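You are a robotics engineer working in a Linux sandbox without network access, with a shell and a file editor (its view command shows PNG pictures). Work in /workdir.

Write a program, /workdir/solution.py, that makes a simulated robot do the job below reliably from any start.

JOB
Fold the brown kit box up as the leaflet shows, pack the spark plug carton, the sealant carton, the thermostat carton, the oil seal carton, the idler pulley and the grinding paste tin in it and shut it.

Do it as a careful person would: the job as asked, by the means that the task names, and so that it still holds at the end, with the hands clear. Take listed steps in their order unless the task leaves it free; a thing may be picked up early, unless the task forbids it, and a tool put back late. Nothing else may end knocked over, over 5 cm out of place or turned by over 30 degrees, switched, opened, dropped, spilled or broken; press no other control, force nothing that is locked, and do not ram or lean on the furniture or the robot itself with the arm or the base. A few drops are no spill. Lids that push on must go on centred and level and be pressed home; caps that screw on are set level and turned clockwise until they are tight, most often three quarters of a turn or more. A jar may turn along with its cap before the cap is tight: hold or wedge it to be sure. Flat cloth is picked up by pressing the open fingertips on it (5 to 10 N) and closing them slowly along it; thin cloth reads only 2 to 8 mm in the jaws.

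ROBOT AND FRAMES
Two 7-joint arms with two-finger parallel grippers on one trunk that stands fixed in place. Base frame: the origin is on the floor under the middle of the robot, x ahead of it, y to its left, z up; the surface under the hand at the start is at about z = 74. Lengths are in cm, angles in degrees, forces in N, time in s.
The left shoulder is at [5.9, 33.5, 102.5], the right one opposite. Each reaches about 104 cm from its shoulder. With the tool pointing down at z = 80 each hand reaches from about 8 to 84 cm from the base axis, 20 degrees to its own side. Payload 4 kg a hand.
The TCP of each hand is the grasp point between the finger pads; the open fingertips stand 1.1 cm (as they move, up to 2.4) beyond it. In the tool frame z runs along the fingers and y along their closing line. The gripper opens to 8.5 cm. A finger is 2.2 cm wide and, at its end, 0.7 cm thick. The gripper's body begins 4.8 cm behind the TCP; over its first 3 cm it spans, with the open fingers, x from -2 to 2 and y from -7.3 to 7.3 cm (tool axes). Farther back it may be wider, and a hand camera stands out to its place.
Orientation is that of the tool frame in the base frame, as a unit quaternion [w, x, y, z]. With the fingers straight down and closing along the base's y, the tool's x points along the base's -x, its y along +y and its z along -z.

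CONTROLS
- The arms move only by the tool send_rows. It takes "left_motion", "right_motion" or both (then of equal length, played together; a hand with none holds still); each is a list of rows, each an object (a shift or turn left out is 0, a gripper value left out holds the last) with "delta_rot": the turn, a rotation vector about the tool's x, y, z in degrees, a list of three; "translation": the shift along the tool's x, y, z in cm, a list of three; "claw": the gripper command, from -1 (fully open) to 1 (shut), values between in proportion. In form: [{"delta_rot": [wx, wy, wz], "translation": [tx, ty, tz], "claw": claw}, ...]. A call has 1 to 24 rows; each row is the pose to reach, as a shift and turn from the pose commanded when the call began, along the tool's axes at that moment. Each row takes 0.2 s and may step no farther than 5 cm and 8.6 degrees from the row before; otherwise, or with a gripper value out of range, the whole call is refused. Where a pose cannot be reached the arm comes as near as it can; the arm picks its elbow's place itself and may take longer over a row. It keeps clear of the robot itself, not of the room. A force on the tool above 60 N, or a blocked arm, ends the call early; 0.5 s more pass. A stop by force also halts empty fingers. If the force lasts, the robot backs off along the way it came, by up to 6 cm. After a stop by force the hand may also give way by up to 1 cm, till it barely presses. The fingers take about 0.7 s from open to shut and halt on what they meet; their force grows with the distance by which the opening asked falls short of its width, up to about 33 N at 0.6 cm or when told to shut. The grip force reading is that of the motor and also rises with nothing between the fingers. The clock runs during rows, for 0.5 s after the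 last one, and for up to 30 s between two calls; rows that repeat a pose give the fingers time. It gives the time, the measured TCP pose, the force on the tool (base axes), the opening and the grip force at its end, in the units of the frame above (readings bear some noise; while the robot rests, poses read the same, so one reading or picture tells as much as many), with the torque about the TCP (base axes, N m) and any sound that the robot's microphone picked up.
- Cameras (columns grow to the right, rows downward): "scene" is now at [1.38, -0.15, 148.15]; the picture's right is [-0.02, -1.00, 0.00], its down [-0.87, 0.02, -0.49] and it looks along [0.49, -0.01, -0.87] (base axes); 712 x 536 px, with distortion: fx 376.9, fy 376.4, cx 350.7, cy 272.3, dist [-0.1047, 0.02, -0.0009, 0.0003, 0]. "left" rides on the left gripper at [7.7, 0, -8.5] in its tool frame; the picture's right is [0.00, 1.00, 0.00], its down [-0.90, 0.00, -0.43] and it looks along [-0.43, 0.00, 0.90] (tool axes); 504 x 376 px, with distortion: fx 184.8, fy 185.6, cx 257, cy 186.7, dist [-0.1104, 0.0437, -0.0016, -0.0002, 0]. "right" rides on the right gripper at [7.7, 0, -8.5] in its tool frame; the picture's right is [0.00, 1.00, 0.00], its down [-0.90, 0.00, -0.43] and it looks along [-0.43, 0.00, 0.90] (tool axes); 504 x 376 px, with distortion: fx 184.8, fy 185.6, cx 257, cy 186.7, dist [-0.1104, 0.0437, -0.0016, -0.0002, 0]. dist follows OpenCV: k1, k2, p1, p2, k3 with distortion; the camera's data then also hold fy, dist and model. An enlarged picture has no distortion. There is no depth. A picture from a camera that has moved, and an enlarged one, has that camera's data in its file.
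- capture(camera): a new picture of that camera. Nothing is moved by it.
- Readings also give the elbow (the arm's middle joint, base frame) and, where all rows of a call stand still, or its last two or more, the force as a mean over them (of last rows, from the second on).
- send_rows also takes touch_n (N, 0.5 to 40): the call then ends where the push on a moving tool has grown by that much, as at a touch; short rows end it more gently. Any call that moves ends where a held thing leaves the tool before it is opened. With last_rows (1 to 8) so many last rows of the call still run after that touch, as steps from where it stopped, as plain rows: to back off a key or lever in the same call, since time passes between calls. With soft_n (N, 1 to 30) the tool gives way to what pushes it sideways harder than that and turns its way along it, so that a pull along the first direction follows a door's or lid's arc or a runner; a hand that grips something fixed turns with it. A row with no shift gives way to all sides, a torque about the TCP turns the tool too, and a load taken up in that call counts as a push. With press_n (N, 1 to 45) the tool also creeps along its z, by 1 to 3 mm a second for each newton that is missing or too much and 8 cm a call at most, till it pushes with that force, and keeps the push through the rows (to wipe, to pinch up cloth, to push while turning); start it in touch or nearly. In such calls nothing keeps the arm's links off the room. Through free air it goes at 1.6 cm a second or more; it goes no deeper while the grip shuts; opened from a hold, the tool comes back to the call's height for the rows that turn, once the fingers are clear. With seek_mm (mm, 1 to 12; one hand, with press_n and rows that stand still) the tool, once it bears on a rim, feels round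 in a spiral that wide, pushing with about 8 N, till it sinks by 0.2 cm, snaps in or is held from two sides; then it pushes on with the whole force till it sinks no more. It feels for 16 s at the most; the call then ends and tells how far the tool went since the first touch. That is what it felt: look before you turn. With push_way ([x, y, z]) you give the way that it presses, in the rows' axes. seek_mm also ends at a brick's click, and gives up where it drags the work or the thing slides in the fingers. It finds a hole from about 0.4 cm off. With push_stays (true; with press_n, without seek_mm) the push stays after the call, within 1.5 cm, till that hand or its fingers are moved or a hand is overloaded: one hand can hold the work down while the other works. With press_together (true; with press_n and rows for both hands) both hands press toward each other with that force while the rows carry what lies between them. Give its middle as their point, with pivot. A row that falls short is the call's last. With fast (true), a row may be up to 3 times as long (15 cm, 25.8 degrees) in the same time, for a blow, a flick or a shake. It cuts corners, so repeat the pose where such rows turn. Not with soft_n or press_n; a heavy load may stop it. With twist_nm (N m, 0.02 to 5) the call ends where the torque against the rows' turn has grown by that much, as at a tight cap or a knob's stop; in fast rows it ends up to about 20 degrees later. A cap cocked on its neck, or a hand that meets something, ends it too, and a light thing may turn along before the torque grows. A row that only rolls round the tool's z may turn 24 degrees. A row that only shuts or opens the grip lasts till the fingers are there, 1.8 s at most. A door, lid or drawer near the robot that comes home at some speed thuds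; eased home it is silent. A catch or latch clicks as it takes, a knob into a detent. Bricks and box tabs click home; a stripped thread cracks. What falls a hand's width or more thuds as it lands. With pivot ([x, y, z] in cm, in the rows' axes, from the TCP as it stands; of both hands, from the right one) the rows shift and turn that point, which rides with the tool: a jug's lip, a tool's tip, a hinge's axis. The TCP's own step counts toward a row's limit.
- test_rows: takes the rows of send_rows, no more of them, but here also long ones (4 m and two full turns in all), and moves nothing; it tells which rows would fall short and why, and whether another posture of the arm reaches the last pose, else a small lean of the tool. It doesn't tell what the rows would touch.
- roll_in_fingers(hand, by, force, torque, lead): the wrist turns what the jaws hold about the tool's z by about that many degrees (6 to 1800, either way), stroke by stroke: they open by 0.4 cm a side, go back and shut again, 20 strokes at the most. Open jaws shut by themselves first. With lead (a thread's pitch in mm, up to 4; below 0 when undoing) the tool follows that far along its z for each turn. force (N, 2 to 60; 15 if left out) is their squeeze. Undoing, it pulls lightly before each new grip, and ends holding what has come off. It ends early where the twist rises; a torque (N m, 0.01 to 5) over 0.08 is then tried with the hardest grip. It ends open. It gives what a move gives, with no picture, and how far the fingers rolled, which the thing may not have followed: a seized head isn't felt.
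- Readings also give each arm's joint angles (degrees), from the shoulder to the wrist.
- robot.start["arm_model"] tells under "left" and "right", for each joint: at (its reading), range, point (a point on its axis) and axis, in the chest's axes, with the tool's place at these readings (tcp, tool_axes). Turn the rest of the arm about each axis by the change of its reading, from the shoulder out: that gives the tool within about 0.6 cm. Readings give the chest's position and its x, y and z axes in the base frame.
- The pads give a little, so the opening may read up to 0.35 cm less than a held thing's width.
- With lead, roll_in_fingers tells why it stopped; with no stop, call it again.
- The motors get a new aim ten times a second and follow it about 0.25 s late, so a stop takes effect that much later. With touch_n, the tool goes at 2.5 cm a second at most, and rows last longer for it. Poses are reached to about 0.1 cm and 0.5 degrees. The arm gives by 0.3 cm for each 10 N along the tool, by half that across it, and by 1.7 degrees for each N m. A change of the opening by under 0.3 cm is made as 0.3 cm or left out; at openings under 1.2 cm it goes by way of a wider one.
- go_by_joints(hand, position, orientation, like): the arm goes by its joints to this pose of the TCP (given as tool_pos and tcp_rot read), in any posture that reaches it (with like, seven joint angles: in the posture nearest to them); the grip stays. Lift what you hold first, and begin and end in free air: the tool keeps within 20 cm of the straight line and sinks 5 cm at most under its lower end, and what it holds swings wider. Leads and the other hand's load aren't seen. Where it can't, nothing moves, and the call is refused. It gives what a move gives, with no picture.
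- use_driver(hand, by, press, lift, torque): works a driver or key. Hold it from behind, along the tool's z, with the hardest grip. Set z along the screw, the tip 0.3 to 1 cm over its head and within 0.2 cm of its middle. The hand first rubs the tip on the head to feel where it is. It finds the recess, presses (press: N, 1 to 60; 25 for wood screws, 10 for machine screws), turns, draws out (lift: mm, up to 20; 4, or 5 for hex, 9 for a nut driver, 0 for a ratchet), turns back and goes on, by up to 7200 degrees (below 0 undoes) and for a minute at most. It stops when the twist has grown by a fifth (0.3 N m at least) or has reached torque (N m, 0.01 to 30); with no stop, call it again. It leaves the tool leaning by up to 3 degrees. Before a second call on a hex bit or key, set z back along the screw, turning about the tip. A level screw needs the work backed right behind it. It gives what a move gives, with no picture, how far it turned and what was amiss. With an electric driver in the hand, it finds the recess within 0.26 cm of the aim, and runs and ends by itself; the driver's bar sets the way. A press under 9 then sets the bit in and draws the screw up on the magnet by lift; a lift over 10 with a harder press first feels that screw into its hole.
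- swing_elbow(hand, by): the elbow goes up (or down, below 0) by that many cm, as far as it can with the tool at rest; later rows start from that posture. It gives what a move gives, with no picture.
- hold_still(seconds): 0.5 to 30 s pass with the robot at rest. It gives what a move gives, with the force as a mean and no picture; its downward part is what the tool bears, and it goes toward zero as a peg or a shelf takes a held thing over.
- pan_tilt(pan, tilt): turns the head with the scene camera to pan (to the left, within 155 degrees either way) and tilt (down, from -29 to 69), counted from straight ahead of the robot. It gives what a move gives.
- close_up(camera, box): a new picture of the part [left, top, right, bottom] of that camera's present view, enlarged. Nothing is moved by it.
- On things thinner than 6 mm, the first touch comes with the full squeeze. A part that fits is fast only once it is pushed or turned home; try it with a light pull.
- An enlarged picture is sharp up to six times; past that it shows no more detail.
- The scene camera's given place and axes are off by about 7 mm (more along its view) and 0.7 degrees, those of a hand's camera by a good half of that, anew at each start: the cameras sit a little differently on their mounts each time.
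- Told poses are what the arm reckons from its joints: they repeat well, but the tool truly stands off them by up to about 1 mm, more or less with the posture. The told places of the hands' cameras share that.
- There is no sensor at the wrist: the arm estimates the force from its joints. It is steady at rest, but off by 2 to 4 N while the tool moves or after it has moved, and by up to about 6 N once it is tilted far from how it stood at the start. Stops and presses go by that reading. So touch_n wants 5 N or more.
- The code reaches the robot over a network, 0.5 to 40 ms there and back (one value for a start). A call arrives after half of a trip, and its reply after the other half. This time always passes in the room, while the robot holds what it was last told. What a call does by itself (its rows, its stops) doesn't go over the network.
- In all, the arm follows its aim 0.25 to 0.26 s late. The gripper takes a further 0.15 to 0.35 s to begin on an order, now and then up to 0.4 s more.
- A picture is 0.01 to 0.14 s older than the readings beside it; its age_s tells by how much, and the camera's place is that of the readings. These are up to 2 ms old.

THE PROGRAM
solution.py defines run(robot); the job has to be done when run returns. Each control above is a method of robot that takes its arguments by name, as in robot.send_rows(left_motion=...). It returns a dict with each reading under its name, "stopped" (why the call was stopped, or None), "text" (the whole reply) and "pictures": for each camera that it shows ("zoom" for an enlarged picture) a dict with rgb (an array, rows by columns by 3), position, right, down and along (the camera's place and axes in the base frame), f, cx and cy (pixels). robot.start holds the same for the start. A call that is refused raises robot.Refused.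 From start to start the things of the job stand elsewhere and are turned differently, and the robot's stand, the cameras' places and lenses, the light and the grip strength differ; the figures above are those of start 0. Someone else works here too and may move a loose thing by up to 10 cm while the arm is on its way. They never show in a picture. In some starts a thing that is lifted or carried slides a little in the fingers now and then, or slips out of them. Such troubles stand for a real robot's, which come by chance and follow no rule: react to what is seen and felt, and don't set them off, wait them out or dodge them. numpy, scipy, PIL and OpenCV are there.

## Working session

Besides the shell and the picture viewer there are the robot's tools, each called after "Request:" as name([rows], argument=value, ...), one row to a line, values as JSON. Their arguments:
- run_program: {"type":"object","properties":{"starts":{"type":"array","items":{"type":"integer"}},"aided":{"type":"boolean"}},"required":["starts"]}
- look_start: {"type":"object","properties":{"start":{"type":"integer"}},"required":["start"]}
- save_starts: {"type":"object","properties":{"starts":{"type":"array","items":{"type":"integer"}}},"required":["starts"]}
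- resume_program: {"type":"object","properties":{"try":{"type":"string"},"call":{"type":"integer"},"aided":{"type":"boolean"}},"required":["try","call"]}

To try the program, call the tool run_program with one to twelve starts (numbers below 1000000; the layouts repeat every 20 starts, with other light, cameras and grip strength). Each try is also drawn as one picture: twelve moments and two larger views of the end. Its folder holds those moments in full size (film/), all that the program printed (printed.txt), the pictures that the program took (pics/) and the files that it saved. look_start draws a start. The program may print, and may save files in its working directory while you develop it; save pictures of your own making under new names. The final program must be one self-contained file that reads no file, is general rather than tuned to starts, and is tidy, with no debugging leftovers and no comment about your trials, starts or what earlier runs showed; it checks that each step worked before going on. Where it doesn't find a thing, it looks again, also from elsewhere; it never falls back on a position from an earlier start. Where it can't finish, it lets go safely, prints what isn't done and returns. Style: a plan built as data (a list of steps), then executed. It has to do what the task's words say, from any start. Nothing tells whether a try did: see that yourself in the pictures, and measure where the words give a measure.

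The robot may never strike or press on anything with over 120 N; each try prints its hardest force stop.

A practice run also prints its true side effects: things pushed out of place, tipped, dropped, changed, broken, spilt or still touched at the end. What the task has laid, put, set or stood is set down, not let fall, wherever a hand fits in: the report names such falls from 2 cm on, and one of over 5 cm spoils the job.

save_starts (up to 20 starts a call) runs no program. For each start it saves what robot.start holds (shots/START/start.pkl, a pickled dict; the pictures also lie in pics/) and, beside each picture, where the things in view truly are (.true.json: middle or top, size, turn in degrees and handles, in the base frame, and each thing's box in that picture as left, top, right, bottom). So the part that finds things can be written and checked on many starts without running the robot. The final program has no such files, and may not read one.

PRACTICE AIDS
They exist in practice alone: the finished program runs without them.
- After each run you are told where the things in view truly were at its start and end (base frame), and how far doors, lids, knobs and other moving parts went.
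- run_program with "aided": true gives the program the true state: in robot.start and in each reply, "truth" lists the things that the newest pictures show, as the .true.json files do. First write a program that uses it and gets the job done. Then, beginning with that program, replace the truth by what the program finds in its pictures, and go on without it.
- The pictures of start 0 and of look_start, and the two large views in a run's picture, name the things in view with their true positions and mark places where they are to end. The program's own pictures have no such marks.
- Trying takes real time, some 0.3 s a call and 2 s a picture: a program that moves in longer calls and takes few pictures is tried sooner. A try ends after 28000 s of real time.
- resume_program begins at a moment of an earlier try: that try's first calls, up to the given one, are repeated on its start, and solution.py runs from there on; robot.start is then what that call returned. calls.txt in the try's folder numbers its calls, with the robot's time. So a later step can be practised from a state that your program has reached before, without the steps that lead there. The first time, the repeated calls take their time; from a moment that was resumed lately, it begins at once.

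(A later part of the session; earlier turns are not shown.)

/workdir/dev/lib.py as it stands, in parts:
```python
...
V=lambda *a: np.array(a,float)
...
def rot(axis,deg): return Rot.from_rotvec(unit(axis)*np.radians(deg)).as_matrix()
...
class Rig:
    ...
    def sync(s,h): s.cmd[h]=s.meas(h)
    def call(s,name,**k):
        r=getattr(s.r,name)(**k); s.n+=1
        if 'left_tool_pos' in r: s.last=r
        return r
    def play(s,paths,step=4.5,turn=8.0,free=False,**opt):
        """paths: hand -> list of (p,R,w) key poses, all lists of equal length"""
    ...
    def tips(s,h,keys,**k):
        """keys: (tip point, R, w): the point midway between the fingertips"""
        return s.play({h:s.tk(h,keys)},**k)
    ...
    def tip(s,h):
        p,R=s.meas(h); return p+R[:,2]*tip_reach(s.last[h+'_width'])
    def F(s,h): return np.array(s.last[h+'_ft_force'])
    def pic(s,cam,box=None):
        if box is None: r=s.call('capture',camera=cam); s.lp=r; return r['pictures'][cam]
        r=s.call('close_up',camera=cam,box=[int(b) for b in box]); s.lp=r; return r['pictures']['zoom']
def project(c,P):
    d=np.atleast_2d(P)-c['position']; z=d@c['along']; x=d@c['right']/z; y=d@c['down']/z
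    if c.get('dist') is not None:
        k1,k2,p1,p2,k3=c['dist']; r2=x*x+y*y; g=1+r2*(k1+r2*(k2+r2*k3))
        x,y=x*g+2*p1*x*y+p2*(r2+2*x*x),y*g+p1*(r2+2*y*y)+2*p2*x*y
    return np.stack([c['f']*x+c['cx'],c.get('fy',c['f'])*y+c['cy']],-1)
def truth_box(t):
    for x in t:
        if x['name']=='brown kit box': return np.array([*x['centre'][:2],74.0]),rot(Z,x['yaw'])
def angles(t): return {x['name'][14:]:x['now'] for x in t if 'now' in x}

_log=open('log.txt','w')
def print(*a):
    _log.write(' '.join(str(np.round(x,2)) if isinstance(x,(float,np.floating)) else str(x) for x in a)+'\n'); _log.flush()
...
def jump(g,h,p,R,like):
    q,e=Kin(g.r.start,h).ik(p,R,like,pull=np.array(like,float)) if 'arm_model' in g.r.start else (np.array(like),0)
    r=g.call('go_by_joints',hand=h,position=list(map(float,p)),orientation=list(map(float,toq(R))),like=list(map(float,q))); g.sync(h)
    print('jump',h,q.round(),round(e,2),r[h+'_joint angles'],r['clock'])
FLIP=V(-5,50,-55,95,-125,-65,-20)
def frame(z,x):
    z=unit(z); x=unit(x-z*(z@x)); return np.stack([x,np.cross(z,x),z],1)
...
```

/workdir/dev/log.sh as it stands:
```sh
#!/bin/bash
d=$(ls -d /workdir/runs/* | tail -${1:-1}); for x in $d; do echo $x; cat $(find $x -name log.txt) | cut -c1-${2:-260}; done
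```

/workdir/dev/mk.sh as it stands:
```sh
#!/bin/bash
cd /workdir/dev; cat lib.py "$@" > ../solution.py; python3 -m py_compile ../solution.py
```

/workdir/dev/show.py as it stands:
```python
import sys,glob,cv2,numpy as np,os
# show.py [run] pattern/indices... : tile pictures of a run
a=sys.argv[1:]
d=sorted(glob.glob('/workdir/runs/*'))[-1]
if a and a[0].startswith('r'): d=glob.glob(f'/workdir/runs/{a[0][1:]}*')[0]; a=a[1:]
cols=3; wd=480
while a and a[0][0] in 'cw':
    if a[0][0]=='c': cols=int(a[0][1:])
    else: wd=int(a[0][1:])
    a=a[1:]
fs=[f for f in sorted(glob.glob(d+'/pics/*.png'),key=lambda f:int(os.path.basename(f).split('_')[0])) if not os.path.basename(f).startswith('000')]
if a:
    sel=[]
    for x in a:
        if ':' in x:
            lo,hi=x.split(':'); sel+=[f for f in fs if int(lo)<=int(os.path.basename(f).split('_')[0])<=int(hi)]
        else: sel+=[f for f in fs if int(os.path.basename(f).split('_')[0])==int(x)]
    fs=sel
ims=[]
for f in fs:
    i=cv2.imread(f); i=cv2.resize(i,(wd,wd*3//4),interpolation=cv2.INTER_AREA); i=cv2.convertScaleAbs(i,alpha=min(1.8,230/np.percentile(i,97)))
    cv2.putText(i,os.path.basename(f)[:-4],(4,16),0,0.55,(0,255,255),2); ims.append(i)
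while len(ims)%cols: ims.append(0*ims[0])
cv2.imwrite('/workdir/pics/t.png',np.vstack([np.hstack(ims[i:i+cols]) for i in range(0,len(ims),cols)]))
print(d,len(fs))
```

```bash
cd /workdir; dev/log.sh 1 120| tail -n +13
```

```text
20 arc 60 52.1 [58.5 -7.9] F [-7.25 -1.48  1.4 ] w 0.0 22.4 tip [-14.57  -0.05   3.37]
21 push 90 82.2 [58.5 -7.9] F [-3.85  0.34  1.4 ] w 0.0 23.4 tip [-12.11  -0.01   4.52]
22 rest 39.7 [58.5 -7.9] F [ 0.37  0.18 -0.7 ] w 0.0 26.2 tip [-16.54  -0.02   2.55]
23 push 90 83.2 [58.5 -7.9] F [-4.41  0.12  1.4 ] w 0.0 23.1 tip [-11.98   0.01   4.56]
24 held 5 real 5.3 84.1 [58.5 -7.9] F [-3.73  0.26  1.4 ] w 0.0 23.1 tip [-11.9   -0.01   4.57]
25 rest 47.4 [58.5 -7.9] F [-0.41 -1.51  1.  ] w 0.0 26.4 tip [-16.56   0.01   2.57]
26 push 90 84.1 [58.5 -7.9] F [-3.91  0.63 -1.1 ] w 0.0 22.9 tip [-11.9    0.     4.57]
27 held 10 real 12.4 84.1 [58.5 -7.9] F [-3.91  0.63 -1.1 ] w 0.0 23.5 tip [-11.88  -0.01   4.57]
28 rest 48.4 [58.5 -7.9] F [-1.04 -0.93 -0.7 ] w 0.0 26.6 tip [-16.5   -0.02   2.63]
29 push 90 84.0 [58.5 -7.9] F [-3.69 -0.45  0.3 ] w 0.0 22.9 tip [-11.9   -0.02   4.61]
30 held 30 real 37.9 83.9 [58.5 -7.9] F [-3.29 -0.88 -0.4 ] w 0.0 23.1 tip [-11.9   -0.01   4.56]
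31 rest 48.4 [58.5 -7.9] F [ 0.98 -0.82  0.5 ] w 0.0 26.6 tip [-16.52   0.01   2.64]
32 push 90 83.8 [58.5 -7.9] F [-4.32  1.16  0.1 ] w 0.0 22.9 tip [-11.91  -0.01   4.58]
34 held 60 real 67.3 83.8 [58.5 -7.9] F [-3.83  0.75 -0.3 ] w 0.0 23.1 tip [-11.9   -0.04   4.57]
35 rest 48.4 [58.5 -7.9] F [ 0.81 -0.96  0.3 ] w 0.0 26.3 tip [-16.53   0.01   2.58]
36 push 135 128.0 [58.5 -7.9] F [-2.63 -0.64  2.4 ] w 0.0 23.2 tip [-8.72  0.02  3.55]
37 rest 63.9 [58.5 -7.9] F [-1.35 -1.4   0.2 ] w 0.0 26.3 tip [-16.53  -0.01   2.61]
38 push 135 127.6 [58.5 -7.9] F [-1.88 -1.3   4.2 ] w 0.0 22.9 tip [-8.78 -0.02  3.5 ]
39 held 5 real 6.8 127.6 [58.5 -7.9] F [-1.49 -1.22  3.4 ] w 0.0 22.8 tip [-8.78 -0.02  3.5 ]
40 rest 73.9 [58.5 -7.9] F [ 0.37  0.18 -0.5 ] w 0.0 26.8 tip [-16.53  -0.01   2.55]
41 push 135 127.1 [58.5 -7.9] F [-3.96 -0.09  3.3 ] w 0.0 23.2 tip [-8.83  0.    3.5 ]
42 held 10 real 12.1 127.7 [58.5 -7.9] F [-3.66 -1.05  2.5 ] w 0.0 22.9 tip [-8.8   0.    3.48]
43 rest 75.3 [58.5 -7.9] F [ 0.45 -0.21 -0.5 ] w 0.0 26.2 tip [-16.51  -0.02   2.59]
44 push 135 127.3 [58.5 -7.9] F [-3.58 -1.45  2.7 ] w 0.0 23.5 tip [-8.84 -0.03  3.45]
45 held 30 real 33.5 127.8 [58.5 -7.9] F [-3.35 -2.11  2.  ] w 0.0 23.0 tip [-8.81 -0.02  3.43]
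46 rest 75.4 [58.5 -7.9] F [-0.43 -0.9   0.4 ] w 0.0 26.0 tip [-16.47  -0.02   2.63]
47 push 135 127.9 [58.5 -7.9] F [-2.68 -1.36  2.8 ] w 0.0 22.8 tip [-8.78 -0.03  3.49]
49 held 60 real 71.3 127.9 [58.5 -7.9] F [-2.48 -1.83  1.7 ] w 0.0 23.2 tip [-8.79 -0.02  3.48]
50 rest 75.7 [58.5 -7.9] F [-1.25 -1.38 -1.4 ] w 0.0 26.9 tip [-16.56   0.01   2.65]
51 push 150 139.0 [58.5 -7.9] F [-5.74 -0.36  8.1 ] w 0.0 22.7 tip [-8.18  0.    2.92]
52 held 10 real 11.7 140.5 [58.5 -7.9] F [-4.92  0.12  7.  ] w 0.0 23.4 tip [-8.12  0.03  2.83]
53 rest 83.6 [58.5 -7.9] F [-0.24 -3.83 -1.1 ] w 0.0 26.4 tip [-16.53  -0.     2.58]
54 later 83.6 [58.5 -7.9] F [-0.26 -3.73 -1.4 ] w 0.0 27.1 tip [-16.55  -0.03   2.57]
55 later 83.6 [58.5 -7.9] F [-0.02 -3.88 -1.2 ] w 0.0 27.1 tip [-16.55  -0.03   2.57]
```

View /workdir/pics/rect.png

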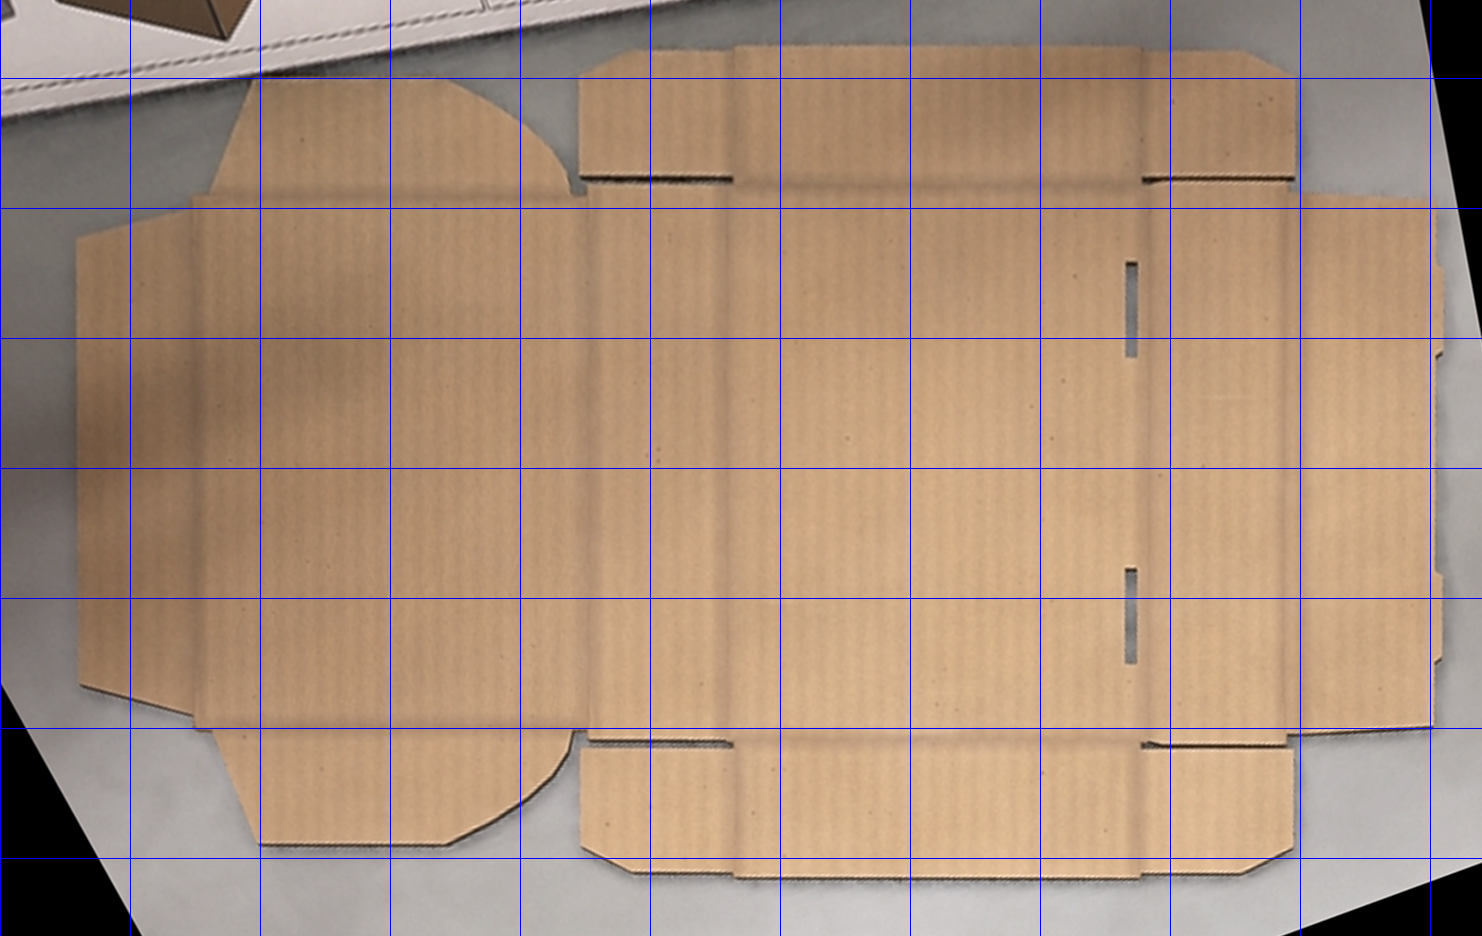

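```bash
cd /workdir/dev; cat > tops.py <<'E'
import pickle,json,numpy as np,cv2
exec(open('lib.py').read().split("_log=open")[0])
ims=[]
S=3.0
for n in range(20):
    st=pickle.load(open(f'/workdir/shots/{n}/start.pkl','rb')); c=st['pictures']['scene']
    c={k:(np.array(v) if isinstance(v,list) else v) for k,v in c.items()}
    xs=np.arange(105,15,-1/S); ys=np.arange(65,-65,-1/S)
    P=np.stack([*np.meshgrid(xs,ys,indexing='ij'),np.full((len(xs),len(ys)),74.)],-1)
    uv=project(c,P.reshape(-1,3)).reshape(len(xs),len(ys),2).astype(np.float32)
    im=cv2.remap(np.ascontiguousarray(c['rgb'][...,::-1]),uv[...,0],uv[...,1],cv2.INTER_LINEAR)
    im=cv2.convertScaleAbs(im,alpha=min(1.8,220/np.percentile(im,95)))
    for x in range(20,105,20): cv2.line(im,(0,int((105-x)*S)),(8,int((105-x)*S)),(0,255,255),1); cv2.putText(im,str(x),(9,int((105-x)*S)+4),0,0.35,(0,255,255),1)
    cv2.line(im,(int(65*S),260),(int(65*S),270),(0,255,255),1)
    cv2.putText(im,str(n),(360,20),0,0.7,(0,0,255),2)
    ims.append(im)
cv2.imwrite('/workdir/pics/tops.png',np.vstack([np.hstack(ims[i:i+4]) for i in range(0,20,4)]))
E
python3 tops.py
```

```text
(no output)
```

View /workdir/pics/tops.png

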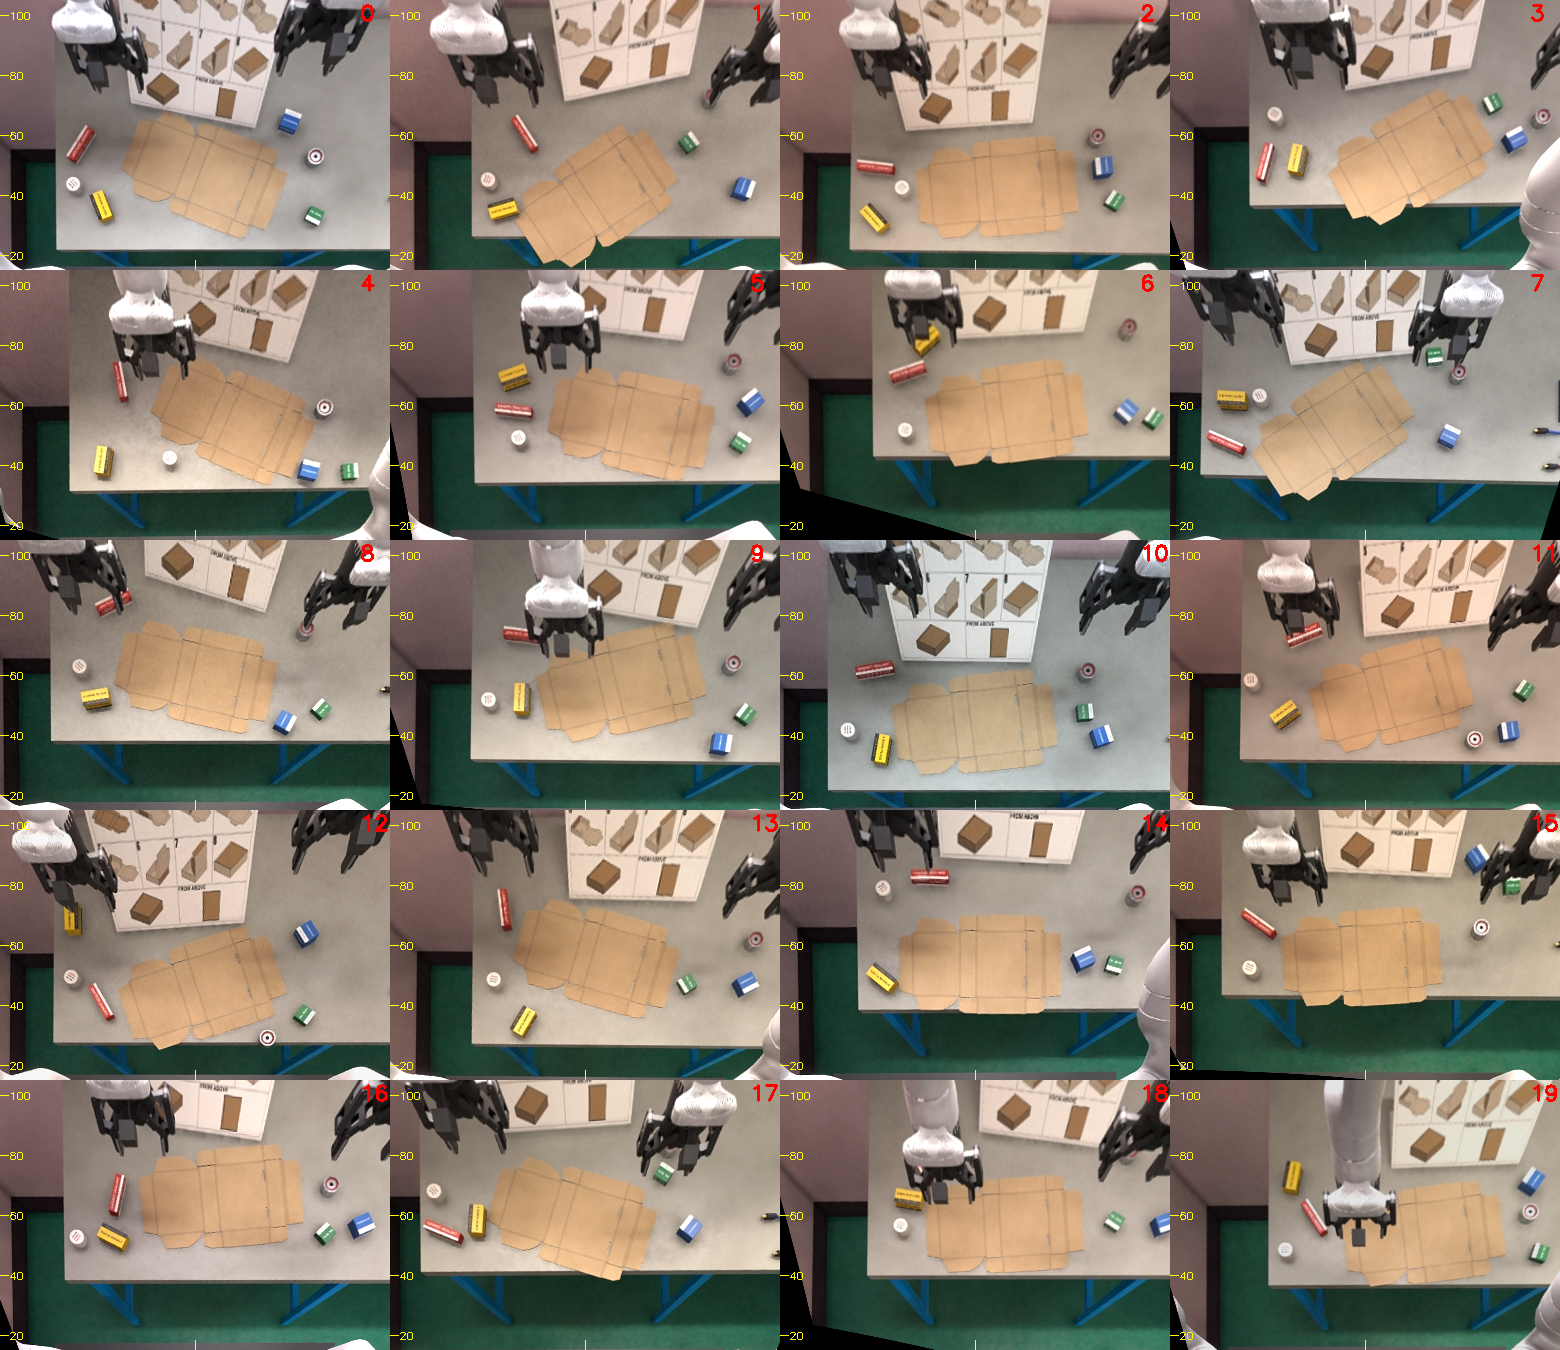

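```bash
cd /workdir/dev; python3 - <<'E'
import pickle,numpy as np
st=pickle.load(open('/workdir/shots/8/start.pkl','rb'))
print(st.keys()); 
for h in('left','right'):
    m=st['arm_model'][h]; print(h,m['range'],m['point'],m['tcp'])
E
cat > arm_const.py <<E
ARM=$(python3 -c "
import pickle
st=pickle.load(open('/workdir/shots/8/start.pkl','rb'))
print(repr({k:st[k] for k in ('arm_model','chest axes','chest position')}))")
E
cat > e8.py <<'E'
def posed(cam,lean=None,deg=0):
    R=frame(-Z,cam)
    return R if lean is None else rot(np.cross(Z,lean),deg)@R
class Job:
    def __init__(s,robot):
        s.g=Rig(robot); s.r=robot; s.O=None; s.fit()
    def fit(s):
        t=s.g.last['truth']; O,B=truth_box(t)
        for x in t:
            if 'axis' in x:
                a=np.array(x['axis'])
                if abs(a[2])<0.01:
                    y=np.degrees(np.arctan2(a[1],a[0])); y0=np.degrees(np.arctan2(B[1,0],B[0,0])); y=y0+(y-y0+45)%90-45
                    if abs(y-y0)<1: B=rot(Z,(y+y0)/2); break
        s.O,s.B=O,B
    def W(s,*a): return s.O+s.B@V(*a)
    def D(s,*a): return s.B@V(*a)
    def rep(s,tag,h=None):
        g=s.g; t=g.last['truth']; b=[x for x in t if x['name']=='brown kit box']
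        A=' '.join(f"{''.join(w[0] for w in k.split()) if k!='lid' else k}={v:.0f}" for k,v in angles(t).items() if abs(v)>1)
        print(g.n,f"{g.last['clock']:.0f}s",tag,'|',A,'|',*[f"{np.round(s.B.T@(V(*x['centre'])-s.O),1)[:2]} {x['yaw']:.0f} t{x['tilt']}" for x in b],*([f"F{np.round(s.B.T@g.F(h),0)} w{g.last[h+'_width']:.2f}/{g.last[h+'_grip_force']:.0f} tip{np.round(s.B.T@(g.tip(h)-s.O),1)}"] if h else []))
    def zoom(s,P=(0,0,3),r=70):
        sc=s.g.pic('scene') if not hasattr(s,'sc') else s.sc; s.sc=sc
        u,v=project(sc,s.W(*P))[0]; s.g.pic('scene',[u-r*1.33,v-r,u+r*1.33,v+r])
    def hold(s,h,x,y,w=7.0,n=22,lean=22):
        g=s.g; side=s.D(0,1 if h=='left' else -1,0); R=posed(side,side,lean)
        g.tips(h,[(s.W(x,y,9),R,w),(s.W(x,y,0.9),R,w)],free=True)
        g.call('send_rows',**{h+'_motion':[{}]*6},press_n=n,push_way=(R.T@-Z).tolist(),push_stays=True); g.sync(h); s.rep('hold',h)
    def unhold(s,h):
        g=s.g; g.sync(h); p,R=g.cmd[h]; g.play({h:[(p+Z*9,R,None)]})
    def fold(s,h,hx,hy,out,L,goal,wait=3.0,narrow=True):
        g=s.g; u=s.D(*out,0); H=s.W(hx,hy,0); ax=np.cross(u,Z)
        cam=s.D(0,1 if h=='left' else -1,0) if out[0] else s.D(-1,0,0)
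        R0=posed(cam); dz=1.5; edge=H+u*L
        if narrow: w0=L+1.6; gap=0.8; ws=[L+0.0,L-0.2,L-0.5,L-0.65]
        else: w0=L+2.65; gap=0.4; ws=[L+1.05,L+0.55,L-0.35,L-0.65]
        m=edge+u*(gap-w0/2)
        g.tips(h,[(m+Z*9,R0,w0),(m+Z*1.2,R0,w0)],free=True)
        def key(a):
            w=np.interp(a,[0,10,22,40],ws); act=w+0.55
            piv=edge-u*(act+0.5)+Z*(0.3-dz)
            return (piv+rot(ax,a)@(u*(act/2+0.5)-Z*0.15)+u*(0 if narrow else 0.3),rot(ax,a)@R0,w)
        g.tips(h,[(m+Z*z,R0,w0) for z in (0.6,0,-0.7,0.15-dz,0.15-dz)]+[key(0)]*3,free=True); s.rep('in',h)
        g.tips(h,[key(a) for a in (3,7,12,18,25,32,40)]); s.rep('up',h)
        w=L+2
        def pad(r,z,w,a=0): return (H+u*r+Z*z-rot(ax,a)@u*w/2,rot(ax,a)@R0,w)
        p,R,_=key(40)
        g.tips(h,[(p+Z*1.7+R@V(0,0,0)+rot(ax,40)@u*0.7,R,w)]*2+[pad(L+1.2,0.5,w)]); s.rep('rest',h)
        def arc(a):
            pre=np.interp(a,[15,40,60],[0.5,0.5,0.2]); c,sn=np.cos(np.radians(a)),np.sin(np.radians(a))
            return pad(L*c+0.15*sn-pre,max(0.3,L*sn-1.3),w if a<35 else 3.5)
        g.tips(h,[arc(a) for a in (14,18,23,29,36,44,52,60)],free=True); s.rep('arc',h)
        def push(a):
            c,sn=np.cos(np.radians(a)),np.sin(np.radians(a)); r=L-1.1
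            return pad(r*c+0.15*sn,0.15+r*sn-0.15*c,3.5)
        g.tips(h,[push(a) for a in np.linspace(75,goal,6)]+[push(goal)]*int(wait/0.2)); s.rep('over',h)
        p,R,w=push(goal)
        g.tips(h,[push(a) for a in np.linspace(goal,90,4)[1:]]+[pad(1.5,L+1.5,3.5),pad(1.5,9,3.5)]); s.rep('rest',h)
    def ear(s,h,sx,sy,goal=150,wait=3.0):
        g=s.g; R=posed(s.D(0,sy,0))
        def at(a,z=2.0,off=1.5):
            c,sn=np.cos(np.radians(a)),np.sin(np.radians(a)); r=4.0
            return (s.W(sx*(10.9-r*sn+off*c),sy*(7.82+r*c+off*sn),z),R,0)
        g.tips(h,[at(-20,9),at(-20)],free=True)
        g.tips(h,[at(a) for a in (0,25,50,75,100,120,135,goal)]+[at(goal)]*int(wait/0.2)); s.rep('ear over',h)
        g.tips(h,[at(goal-25),at(goal-50),at(goal-70),at(goal-70,9)]); s.rep('ear rest',h)
def run(robot):
    j=Job(robot); g=j.g
    jump(g,'left',j.W(0,14,22),posed(j.D(0,1,0),j.D(0,1,0),22),FLIP);jump(g,'right',j.W(-10,-10,22),posed(j.D(0,-1,0)),FLIP)
    j.hold('left',0,5.5)
    j.fold('right',-10.65,-2.5,(-1,0),5.35,148); j.zoom(); j.fit()
    j.fold('right',10.65,-2.5,(1,0),5.35,148,narrow=False); j.zoom(); j.fit()
    j.ear('right',1,-1); j.ear('right',-1,-1); j.zoom()
E
./mk.sh e8.py
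```

```text
dict_keys(['stopped', 'text', 'clock', 'left_tool_pos', 'left_tcp_rot', 'left_ft_force', 'left_wrist_torque', 'left_width', 'left_grip_force', 'left_joint angles', 'left_elbow', 'right_tool_pos', 'right_tcp_rot', 'right_ft_force', 'right_wrist_torque', 'right_width', 'right_grip_force', 'right_joint angles', 'right_elbow', 'chest position', 'chest axes', 'head pan, tilt', 'pictures', 'arm_model'])
left [[-175.0, 175.0], [-126.0, 126.0], [-175.0, 175.0], [2.0, 145.0], [-175.0, 175.0], [-117.0, 117.0], [-175.0, 175.0]] [[6.0, 33.0, -12.84], [5.92, 33.53, 0.0], [15.25, 35.52, 18.76], [24.38, 36.34, 37.71], [41.71, 25.14, 34.69], [50.65, 19.7, 33.06], [50.65, 19.68, 16.31]] [50.65, 19.68, 2.11]
right [[-175.0, 175.0], [-126.0, 126.0], [-175.0, 175.0], [2.0, 145.0], [-175.0, 175.0], [-117.0, 117.0], [-175.0, 175.0]] [[6.0, -33.0, -12.84], [5.71, -33.45, 0.0], [16.69, -41.15, 16.23], [27.81, -47.81, 32.81], [45.15, -37.01, 28.59], [54.05, -31.77, 26.26], [54.07, -31.74, 9.51]] [54.1, -31.74, -4.69]
```

Request:
run_program(starts=[8], aided=true)

```text
start 8: the program ran to its end; ended at 81 s after 30 calls; force stops 0; side effects: kit box is still touched; picture: runs/017_start8/film.png
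truly, at the start (base frame, cm): brown kit box middle [57.3, -7.8, 74.1], turned -12.0 degrees; spark plug carton middle [50.3, 32.0, 75.2], turned -80.0 degrees; brown kit box inside top [57.3, -7.6, 74.3], turned -12.0 degrees; sealant carton middle [82.1, 26.1, 75.1], turned 116.0 degrees; thermostat carton middle [42.3, -30.4, 75.4], turned -28.0 degrees; oil seal carton middle [47.0, -42.9, 74.9], turned 136.0 degrees; idler pulley middle [72.9, -37.5, 75.2], turned 147.0 degrees; grinding paste tin middle [60.2, 37.0, 75.2], turned -136.0 degrees; brown kit box inner wall middle [53.8, -24.1, 74.1], turned to -0.0 degrees (shut 90.0, open 0.0); brown kit box wall top middle [54.4, -21.3, 74.1], turned to -0.0 degrees (shut 90.0, open 0.0); brown kit box front wall middle [55.0, -18.4, 74.1], turned to -0.0 degrees (shut 90.0, open 0.0); brown kit box right front ear middle [68.1, -21.1, 74.1], turned to -0.0 degrees (shut 90.0, open 0.0); brown kit box left lid wing middle [49.8, 15.8, 74.1], turned to 0.0 degrees (shut 90.0, open 0.0); brown kit box left front ear middle [42.0, -15.5, 74.1], turned to -0.0 degrees (shut 90.0, open 0.0); brown kit box lid middle [61.7, 12.9, 74.1], turned to 0.0 degrees (shut 90.0, open 0.0); brown kit box lid flap middle [63.8, 22.5, 74.1], turned to 0.0 degrees (shut 90.0, open 0.0)
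truly, at the end (base frame, cm): brown kit box middle [57.5, -7.8, 74.1], turned -12.0 degrees; spark plug carton middle [50.3, 32.0, 75.2], turned -80.0 degrees; brown kit box inside top [57.5, -7.7, 74.3], turned -12.0 degrees; sealant carton middle [82.1, 26.1, 75.1], turned 116.0 degrees; thermostat carton middle [42.3, -30.4, 75.4], turned -28.0 degrees; oil seal carton middle [47.0, -42.9, 74.9], turned 136.0 degrees; idler pulley middle [72.9, -37.5, 75.2], turned 147.0 degrees; grinding paste tin middle [60.2, 37.0, 75.2], turned -136.0 degrees; brown kit box back wall middle [59.7, 2.8, 74.2], turned to 0.2 degrees (shut 90.0, open 0.0); brown kit box left front ear middle [42.4, -15.6, 74.9], turned to -0.0 degrees (shut 90.0, open 0.0); brown kit box front wall middle [55.3, -18.4, 74.2], turned to 0.1 degrees (shut 90.0, open 0.0); brown kit box wall top middle [54.6, -21.4, 74.2], turned to -0.0 degrees (shut 90.0, open 0.0); brown kit box left back ear middle [46.8, 5.4, 74.9], turned to 0.1 degrees (shut 90.0, open 0.0); brown kit box right back ear middle [72.7, -0.1, 74.2], turned to 0.1 degrees (shut 90.0, open 0.0); brown kit box left side middle [44.6, -5.1, 74.9], turned to 17.0 degrees (shut 90.0, open 0.0); brown kit box right side middle [70.5, -10.6, 74.2], turned to 0.4 degrees (shut 90.0, open 0.0)
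truly, parts that move: brown kit box inner wall turns from 90 (shut) to 0 (open) degrees: -0 at the start, -0 to -0 on the way, -0 at the end; brown kit box wall top turns from 90 (shut) to 0 (open) degrees: -0 at the start, -0 to -0 on the way, -0 at the end; brown kit box front wall turns from 90 (shut) to 0 (open) degrees: -0 at the start, -0 to 0.1 on the way, 0.1 at the end; brown kit box right front ear turns from 90 (shut) to 0 (open) degrees: -0 at the start, -0 to -0 on the way, -0 at the end; brown kit box left lid wing turns from 90 (shut) to 0 (open) degrees: 0 at the start, 0 to 0 on the way, 0 at the end; brown kit box left front ear turns from 90 (shut) to 0 (open) degrees: -0 at the start, -0 to -0 on the way, -0 at the end; brown kit box lid turns from 90 (shut) to 0 (open) degrees: 0 at the start, -0.2 to 0 on the way, -0.2 at the end; brown kit box lid flap turns from 90 (shut) to 0 (open) degrees: 0 at the start, 0 to 0 on the way, 0 at the end
```

```bash
cd /workdir; dev/log.sh 1 200; python3 dev/show.py c2 w600
```

```text
/workdir/runs/017_start8
jump left [ -11.   64.  -82.   62. -134.  -82.   52.] 0.0 [-11.1, 64.0, -81.0, 61.7, -134.4, -81.4, 52.8] 11.8
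jump right [ -20.   45.  -78.   95. -135.  -78.   12.] 0.0 [-19.2, 43.0, -76.3, 95.2, -136.8, -77.0, 13.7] 21.6
4 26s hold |  | [0. 0.] -12 t0 F[-5.  3. 23.] w7.30/10 tip[0.  5.4 0.6]
6 31s in |  | [0. 0.] -12 t0 F[-6. -7. 27.] w5.95/24 tip[-12.9  -2.5   0.1]
7 33s up | ls=41 | [0. 0.] -12 t0 F[-6. -1. 25.] w5.09/15 tip[-12.8  -2.4   1.9]
8 35s rest | ls=13 | [0. 0.] -12 t0 F[ 1.  0. -1.] w7.39/0 tip[-13.5  -2.5   0.5]
9 38s arc | ls=17 | [0.1 0. ] -12 t0 F[-1. -2. -1.] w3.49/0 tip[-11.5  -2.5   3.3]
10 42s over | ls=17 | [0.1 0. ] -12 t0 F[-2. -1. -1.] w3.49/0 tip[-5.5 -2.5  2.5]
11 44s rest | ls=17 | [0.1 0. ] -12 t0 F[ 0. -0. -1.] w3.49/0 tip[-10.5  -2.5   9. ]
15 49s in | ls=17 | [0. 0.] -12 t0 F[-7. -4. 22.] w6.75/12 tip[12.6 -2.4  0.2]
16 51s up | ls=17 | [0.1 0. ] -12 t0 F[ 1. -1.  6.] w4.86/0 tip[13.1 -2.5  1. ]
17 53s rest | ls=17 | [0.1 0. ] -12 t0 F[ 1. -0. -0.] w7.36/0 tip[13.4 -2.5  0.5]
18 56s arc | ls=17 | [0.1 0. ] -12 t0 F[ 1. -0. -1.] w3.49/0 tip[11.6 -2.5  3.3]
19 60s over | ls=17 | [0.1 0. ] -12 t0 F[ 1. -1.  0.] w3.49/0 tip[ 5.4 -2.4  2.5]
20 62s rest | ls=17 | [0.1 0. ] -12 t0 F[ 0. -1. -1.] w3.49/0 tip[10.4 -2.4  8.9]
24 69s ear over |  | [0. 0.] -12 t0 F[-0. -1. -2.] w0.00/27 tip[ 7.6 -5.1  2. ]
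25 70s ear rest | ls=17 | [0. 0.] -12 t0 F[ 0. -0. -1.] w0.00/26 tip[  7.3 -10.    9.1]
28 79s ear over | ls=17 | [0. 0.] -12 t0 F[ 1. -1. -1.] w0.00/26 tip[-7.6 -5.2  2.1]
29 80s ear rest | ls=17 | [0. 0.] -12 t0 F[-1. -0.  1.] w0.00/27 tip[ -7.2 -10.1   9.1]
/workdir/runs/017_start8 4
```

```bash
cd /workdir/dev; python3 - <<'E'
s=open('e8.py').read()
i=s.index("def run(robot)")
open('job0.py','w').write(s[:i])
E
cat > e9.py <<'E'
def trial(j,name,h,hx,hy,out,L,t0=0,dz=1.5,inn=0.8,gap=0.8,wc=0.0,shift=0.0,err=0,top=13):
    g=j.g; u=j.D(*out,0); H=j.W(hx,hy,0)+u*err; ax=np.cross(u,Z)
    R0=posed(j.D(0,-1,0)); w0=L+inn+gap
    def key(a,w,mid,z):
        Q=rot(ax,a+t0)
        return (H+Z*z+Q@u*mid,Q@R0,w)
    m0=(L+gap-inn)/2; m1=L-(L+wc+0.55)/2+shift; z=0.15-dz+(m0*np.sin(np.radians(-t0)))
    g.tips(h,[key(0,w0,m0,2.0),key(0,w0,m0,1.5)],free=True)
    g.tips(h,[key(0,w0,m0,q) for q in (0.5,z/2,z,z)]+[key(0,L+wc,m1,z)]*3,free=True)
    o=[]
    def rec():
        t=g.last['truth']; o.append(f"{angles(t).get(name)} w{g.last[h+'_width']:.2f}/{g.last[h+'_grip_force']:.0f} F{np.round([g.F(h)@u,g.F(h)[2]])} z{g.tip(h)[2]-74:.2f}")
    rec()
    g.tips(h,[key(a,L+wc,m1,z) for a in np.linspace(0,top-t0,5)[1:]]); rec()
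    g.tips(h,[key(top-t0,w0,m0,1.5)]*2+[key(0,w0,m0,2)]); 
    print(g.n,dict(t0=t0,dz=dz,inn=inn,wc=wc,shift=shift,err=err),' | '.join(o),'rest',angles(g.last['truth']).get(name))
def run(robot):
    j=Job(robot); g=j.g
    g.tips('right',[(j.W(12,-2.5,9),posed(j.D(0,-1,0)),7)],free=True)
    for k in (dict(),dict(t0=-3),dict(t0=-3,dz=0.8),dict(t0=-3,dz=0.8,wc=0.5),dict(wc=0.5),dict(dz=0.8),dict(t0=-6,dz=0.8),dict(inn=2.2,gap=0.4,wc=1.05),dict(t0=-3,dz=1.1,err=0.4),dict(t0=-3,dz=1.1,err=-0.4)):
        j.fit(); trial(j,'right side','right',10.65,-2.5,(1,0),5.35,**k)
E
./mk.sh job0.py e9.py
```

```text
(no output)
```

Request:
resume_program(try="017_start8", call=11, aided=true)

```text
start 8: the program ran to its end; ended at 109 s after 41 calls; force stops 0; side effects: kit box is still touched; picture: runs/018_start8/film.png
truly, at the start (base frame, cm): brown kit box middle [57.3, -7.8, 74.1], turned -12.0 degrees; spark plug carton middle [50.3, 32.0, 75.2], turned -80.0 degrees; brown kit box inside top [57.3, -7.6, 74.3], turned -12.0 degrees; sealant carton middle [82.1, 26.1, 75.1], turned 116.0 degrees; thermostat carton middle [42.3, -30.4, 75.4], turned -28.0 degrees; oil seal carton middle [47.0, -42.9, 74.9], turned 136.0 degrees; idler pulley middle [72.9, -37.5, 75.2], turned 147.0 degrees; grinding paste tin middle [60.2, 37.0, 75.2], turned -136.0 degrees; brown kit box inner wall middle [53.8, -24.1, 74.1], turned to -0.0 degrees (shut 90.0, open 0.0); brown kit box wall top middle [54.4, -21.3, 74.1], turned to -0.0 degrees (shut 90.0, open 0.0); brown kit box front wall middle [55.0, -18.4, 74.1], turned to -0.0 degrees (shut 90.0, open 0.0); brown kit box right front ear middle [68.1, -21.1, 74.1], turned to -0.0 degrees (shut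 90.0, open 0.0); brown kit box left lid wing middle [49.8, 15.8, 74.1], turned to 0.0 degrees (shut 90.0, open 0.0); brown kit box left front ear middle [42.0, -15.5, 74.1], turned to -0.0 degrees (shut 90.0, open 0.0); brown kit box lid middle [61.7, 12.9, 74.1], turned to 0.0 degrees (shut 90.0, open 0.0); brown kit box lid flap middle [63.8, 22.5, 74.1], turned to 0.0 degrees (shut 90.0, open 0.0)
truly, at the end (base frame, cm): brown kit box middle [57.5, -7.9, 74.1], turned -12.0 degrees; spark plug carton middle [50.3, 32.0, 75.2], turned -80.0 degrees; brown kit box inside top [57.6, -7.7, 74.3], turned -12.0 degrees; sealant carton middle [82.1, 26.1, 75.1], turned 116.0 degrees; thermostat carton middle [42.3, -30.4, 75.4], turned -28.0 degrees; oil seal carton middle [47.0, -42.9, 74.9], turned 136.0 degrees; idler pulley middle [72.9, -37.5, 75.2], turned 147.0 degrees; grinding paste tin middle [60.2, 37.0, 75.2], turned -136.0 degrees; brown kit box right side middle [70.6, -10.6, 74.2], turned to 0.3 degrees (shut 90.0, open 0.0); brown kit box back wall middle [59.8, 2.7, 74.2], turned to 0.2 degrees (shut 90.0, open 0.0); brown kit box right front ear middle [68.4, -21.1, 74.2], turned to 0.0 degrees (shut 90.0, open 0.0); brown kit box right back ear middle [72.8, 0.0, 74.2], turned to 0.2 degrees (shut 90.0, open 0.0); brown kit box left back ear middle [46.8, 5.4, 74.9], turned to 0.1 degrees (shut 90.0, open 0.0); brown kit box left side middle [44.6, -5.2, 74.9], turned to 17.0 degrees (shut 90.0, open 0.0); brown kit box lid middle [61.9, 12.8, 74.2], turned to -0.2 degrees (shut 90.0, open 0.0); brown kit box front wall middle [55.3, -18.5, 74.2], turned to 0.1 degrees (shut 90.0, open 0.0)
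truly, parts that move: brown kit box inner wall turns from 90 (shut) to 0 (open) degrees: -0 at the start, -0 to -0 on the way, -0 at the end; brown kit box wall top turns from 90 (shut) to 0 (open) degrees: -0 at the start, -0 to -0 on the way, -0 at the end; brown kit box front wall turns from 90 (shut) to 0 (open) degrees: -0 at the start, -0 to 0.1 on the way, 0.1 at the end; brown kit box right front ear turns from 90 (shut) to 0 (open) degrees: -0 at the start, -0 to -0 on the way, 0 at the end; brown kit box left lid wing turns from 90 (shut) to 0 (open) degrees: 0 at the start, 0 to 0 on the way, 0 at the end; brown kit box left front ear turns from 90 (shut) to 0 (open) degrees: -0 at the start, -0 to -0 on the way, -0 at the end; brown kit box lid turns from 90 (shut) to 0 (open) degrees: 0 at the start, -0.2 to 0 on the way, -0.2 at the end; brown kit box lid flap turns from 90 (shut) to 0 (open) degrees: 0 at the start, 0 to 0 on the way, 0 at the end
```

```bash
cd /workdir; dev/log.sh 1 200
```

```text
/workdir/runs/018_start8
  stopped 4 stopped in row 4 (right hand): the held thing left the tool; the commanded pose is now the measured one
5 {'t0': 0, 'dz': 1.5, 'inn': 0.8, 'wc': 0.0, 'shift': 0.0, 'err': 0} 1.4 w5.70/13 F[-3. 21.] z0.23 | 0.1 w5.57/1 F[-0.  5.] z-0.02 rest 0.1
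9 {'t0': -3, 'dz': 1.5, 'inn': 0.8, 'wc': 0.0, 'shift': 0.0, 'err': 0} 0.1 w5.50/7 F[-2. 17.] z0.17 | 0.3 w5.73/4 F[-6.  8.] z-0.11 rest 0.3
13 {'t0': -3, 'dz': 0.8, 'inn': 0.8, 'wc': 0.0, 'shift': 0.0, 'err': 0} 0.3 w5.44/4 F[-2. 10.] z0.17 | 0.3 w5.47/3 F[-5. 10.] z0.75 rest 0.3
17 {'t0': -3, 'dz': 0.8, 'inn': 0.8, 'wc': 0.5, 'shift': 0.0, 'err': 0} 0.3 w5.95/4 F[-2. 11.] z0.16 | 0.7 w6.05/6 F[-6. 12.] z0.75 rest 0.7
  stopped 20 stopped in row 4 (right hand): the held thing left the tool; the commanded pose is now the measured one
21 {'t0': 0, 'dz': 1.5, 'inn': 0.8, 'wc': 0.5, 'shift': 0.0, 'err': 0} 2.2 w6.08/9 F[-3. 20.] z0.24 | 0.1 w5.95/0 F[0. 2.] z-0.01 rest 0.1
  stopped 24 stopped in row 3 (right hand): the held thing left the tool; the commanded pose is now the measured one
25 {'t0': 0, 'dz': 0.8, 'inn': 0.8, 'wc': 0.0, 'shift': 0.0, 'err': 0} 0.0 w5.41/6 F[-3. 12.] z0.31 | 0.1 w5.25/0 F[-0.  3.] z0.69 rest 0.1
29 {'t0': -6, 'dz': 0.8, 'inn': 0.8, 'wc': 0.0, 'shift': 0.0, 'err': 0} 0.1 w5.44/4 F[4. 9.] z0.26 | 0.1 w5.44/2 F[-1.  6.] z0.70 rest 0.1
  stopped 32 stopped in row 4 (right hand): the held thing left the tool; the commanded pose is now the measured one
33 {'t0': 0, 'dz': 1.5, 'inn': 2.2, 'wc': 1.05, 'shift': 0.0, 'err': 0} 0.5 w6.75/14 F[-5. 21.] z0.18 | 0.1 w6.53/1 F[-1.  4.] z-0.10 rest 0.1
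37 {'t0': -3, 'dz': 1.1, 'inn': 0.8, 'wc': 0.0, 'shift': 0.0, 'err': 0.4} 0.1 w5.50/6 F[-1. 12.] z0.14 | 0.1 w5.60/5 F[-7. 11.] z0.53 rest 0.1
41 {'t0': -3, 'dz': 1.1, 'inn': 0.8, 'wc': 0.0, 'shift': 0.0, 'err': -0.4} 0.0 w5.63/10 F[ 4. 11.] z0.17 | 16.0 w5.63/10 F[ 6. 13.] z0.92 rest 0.3
```

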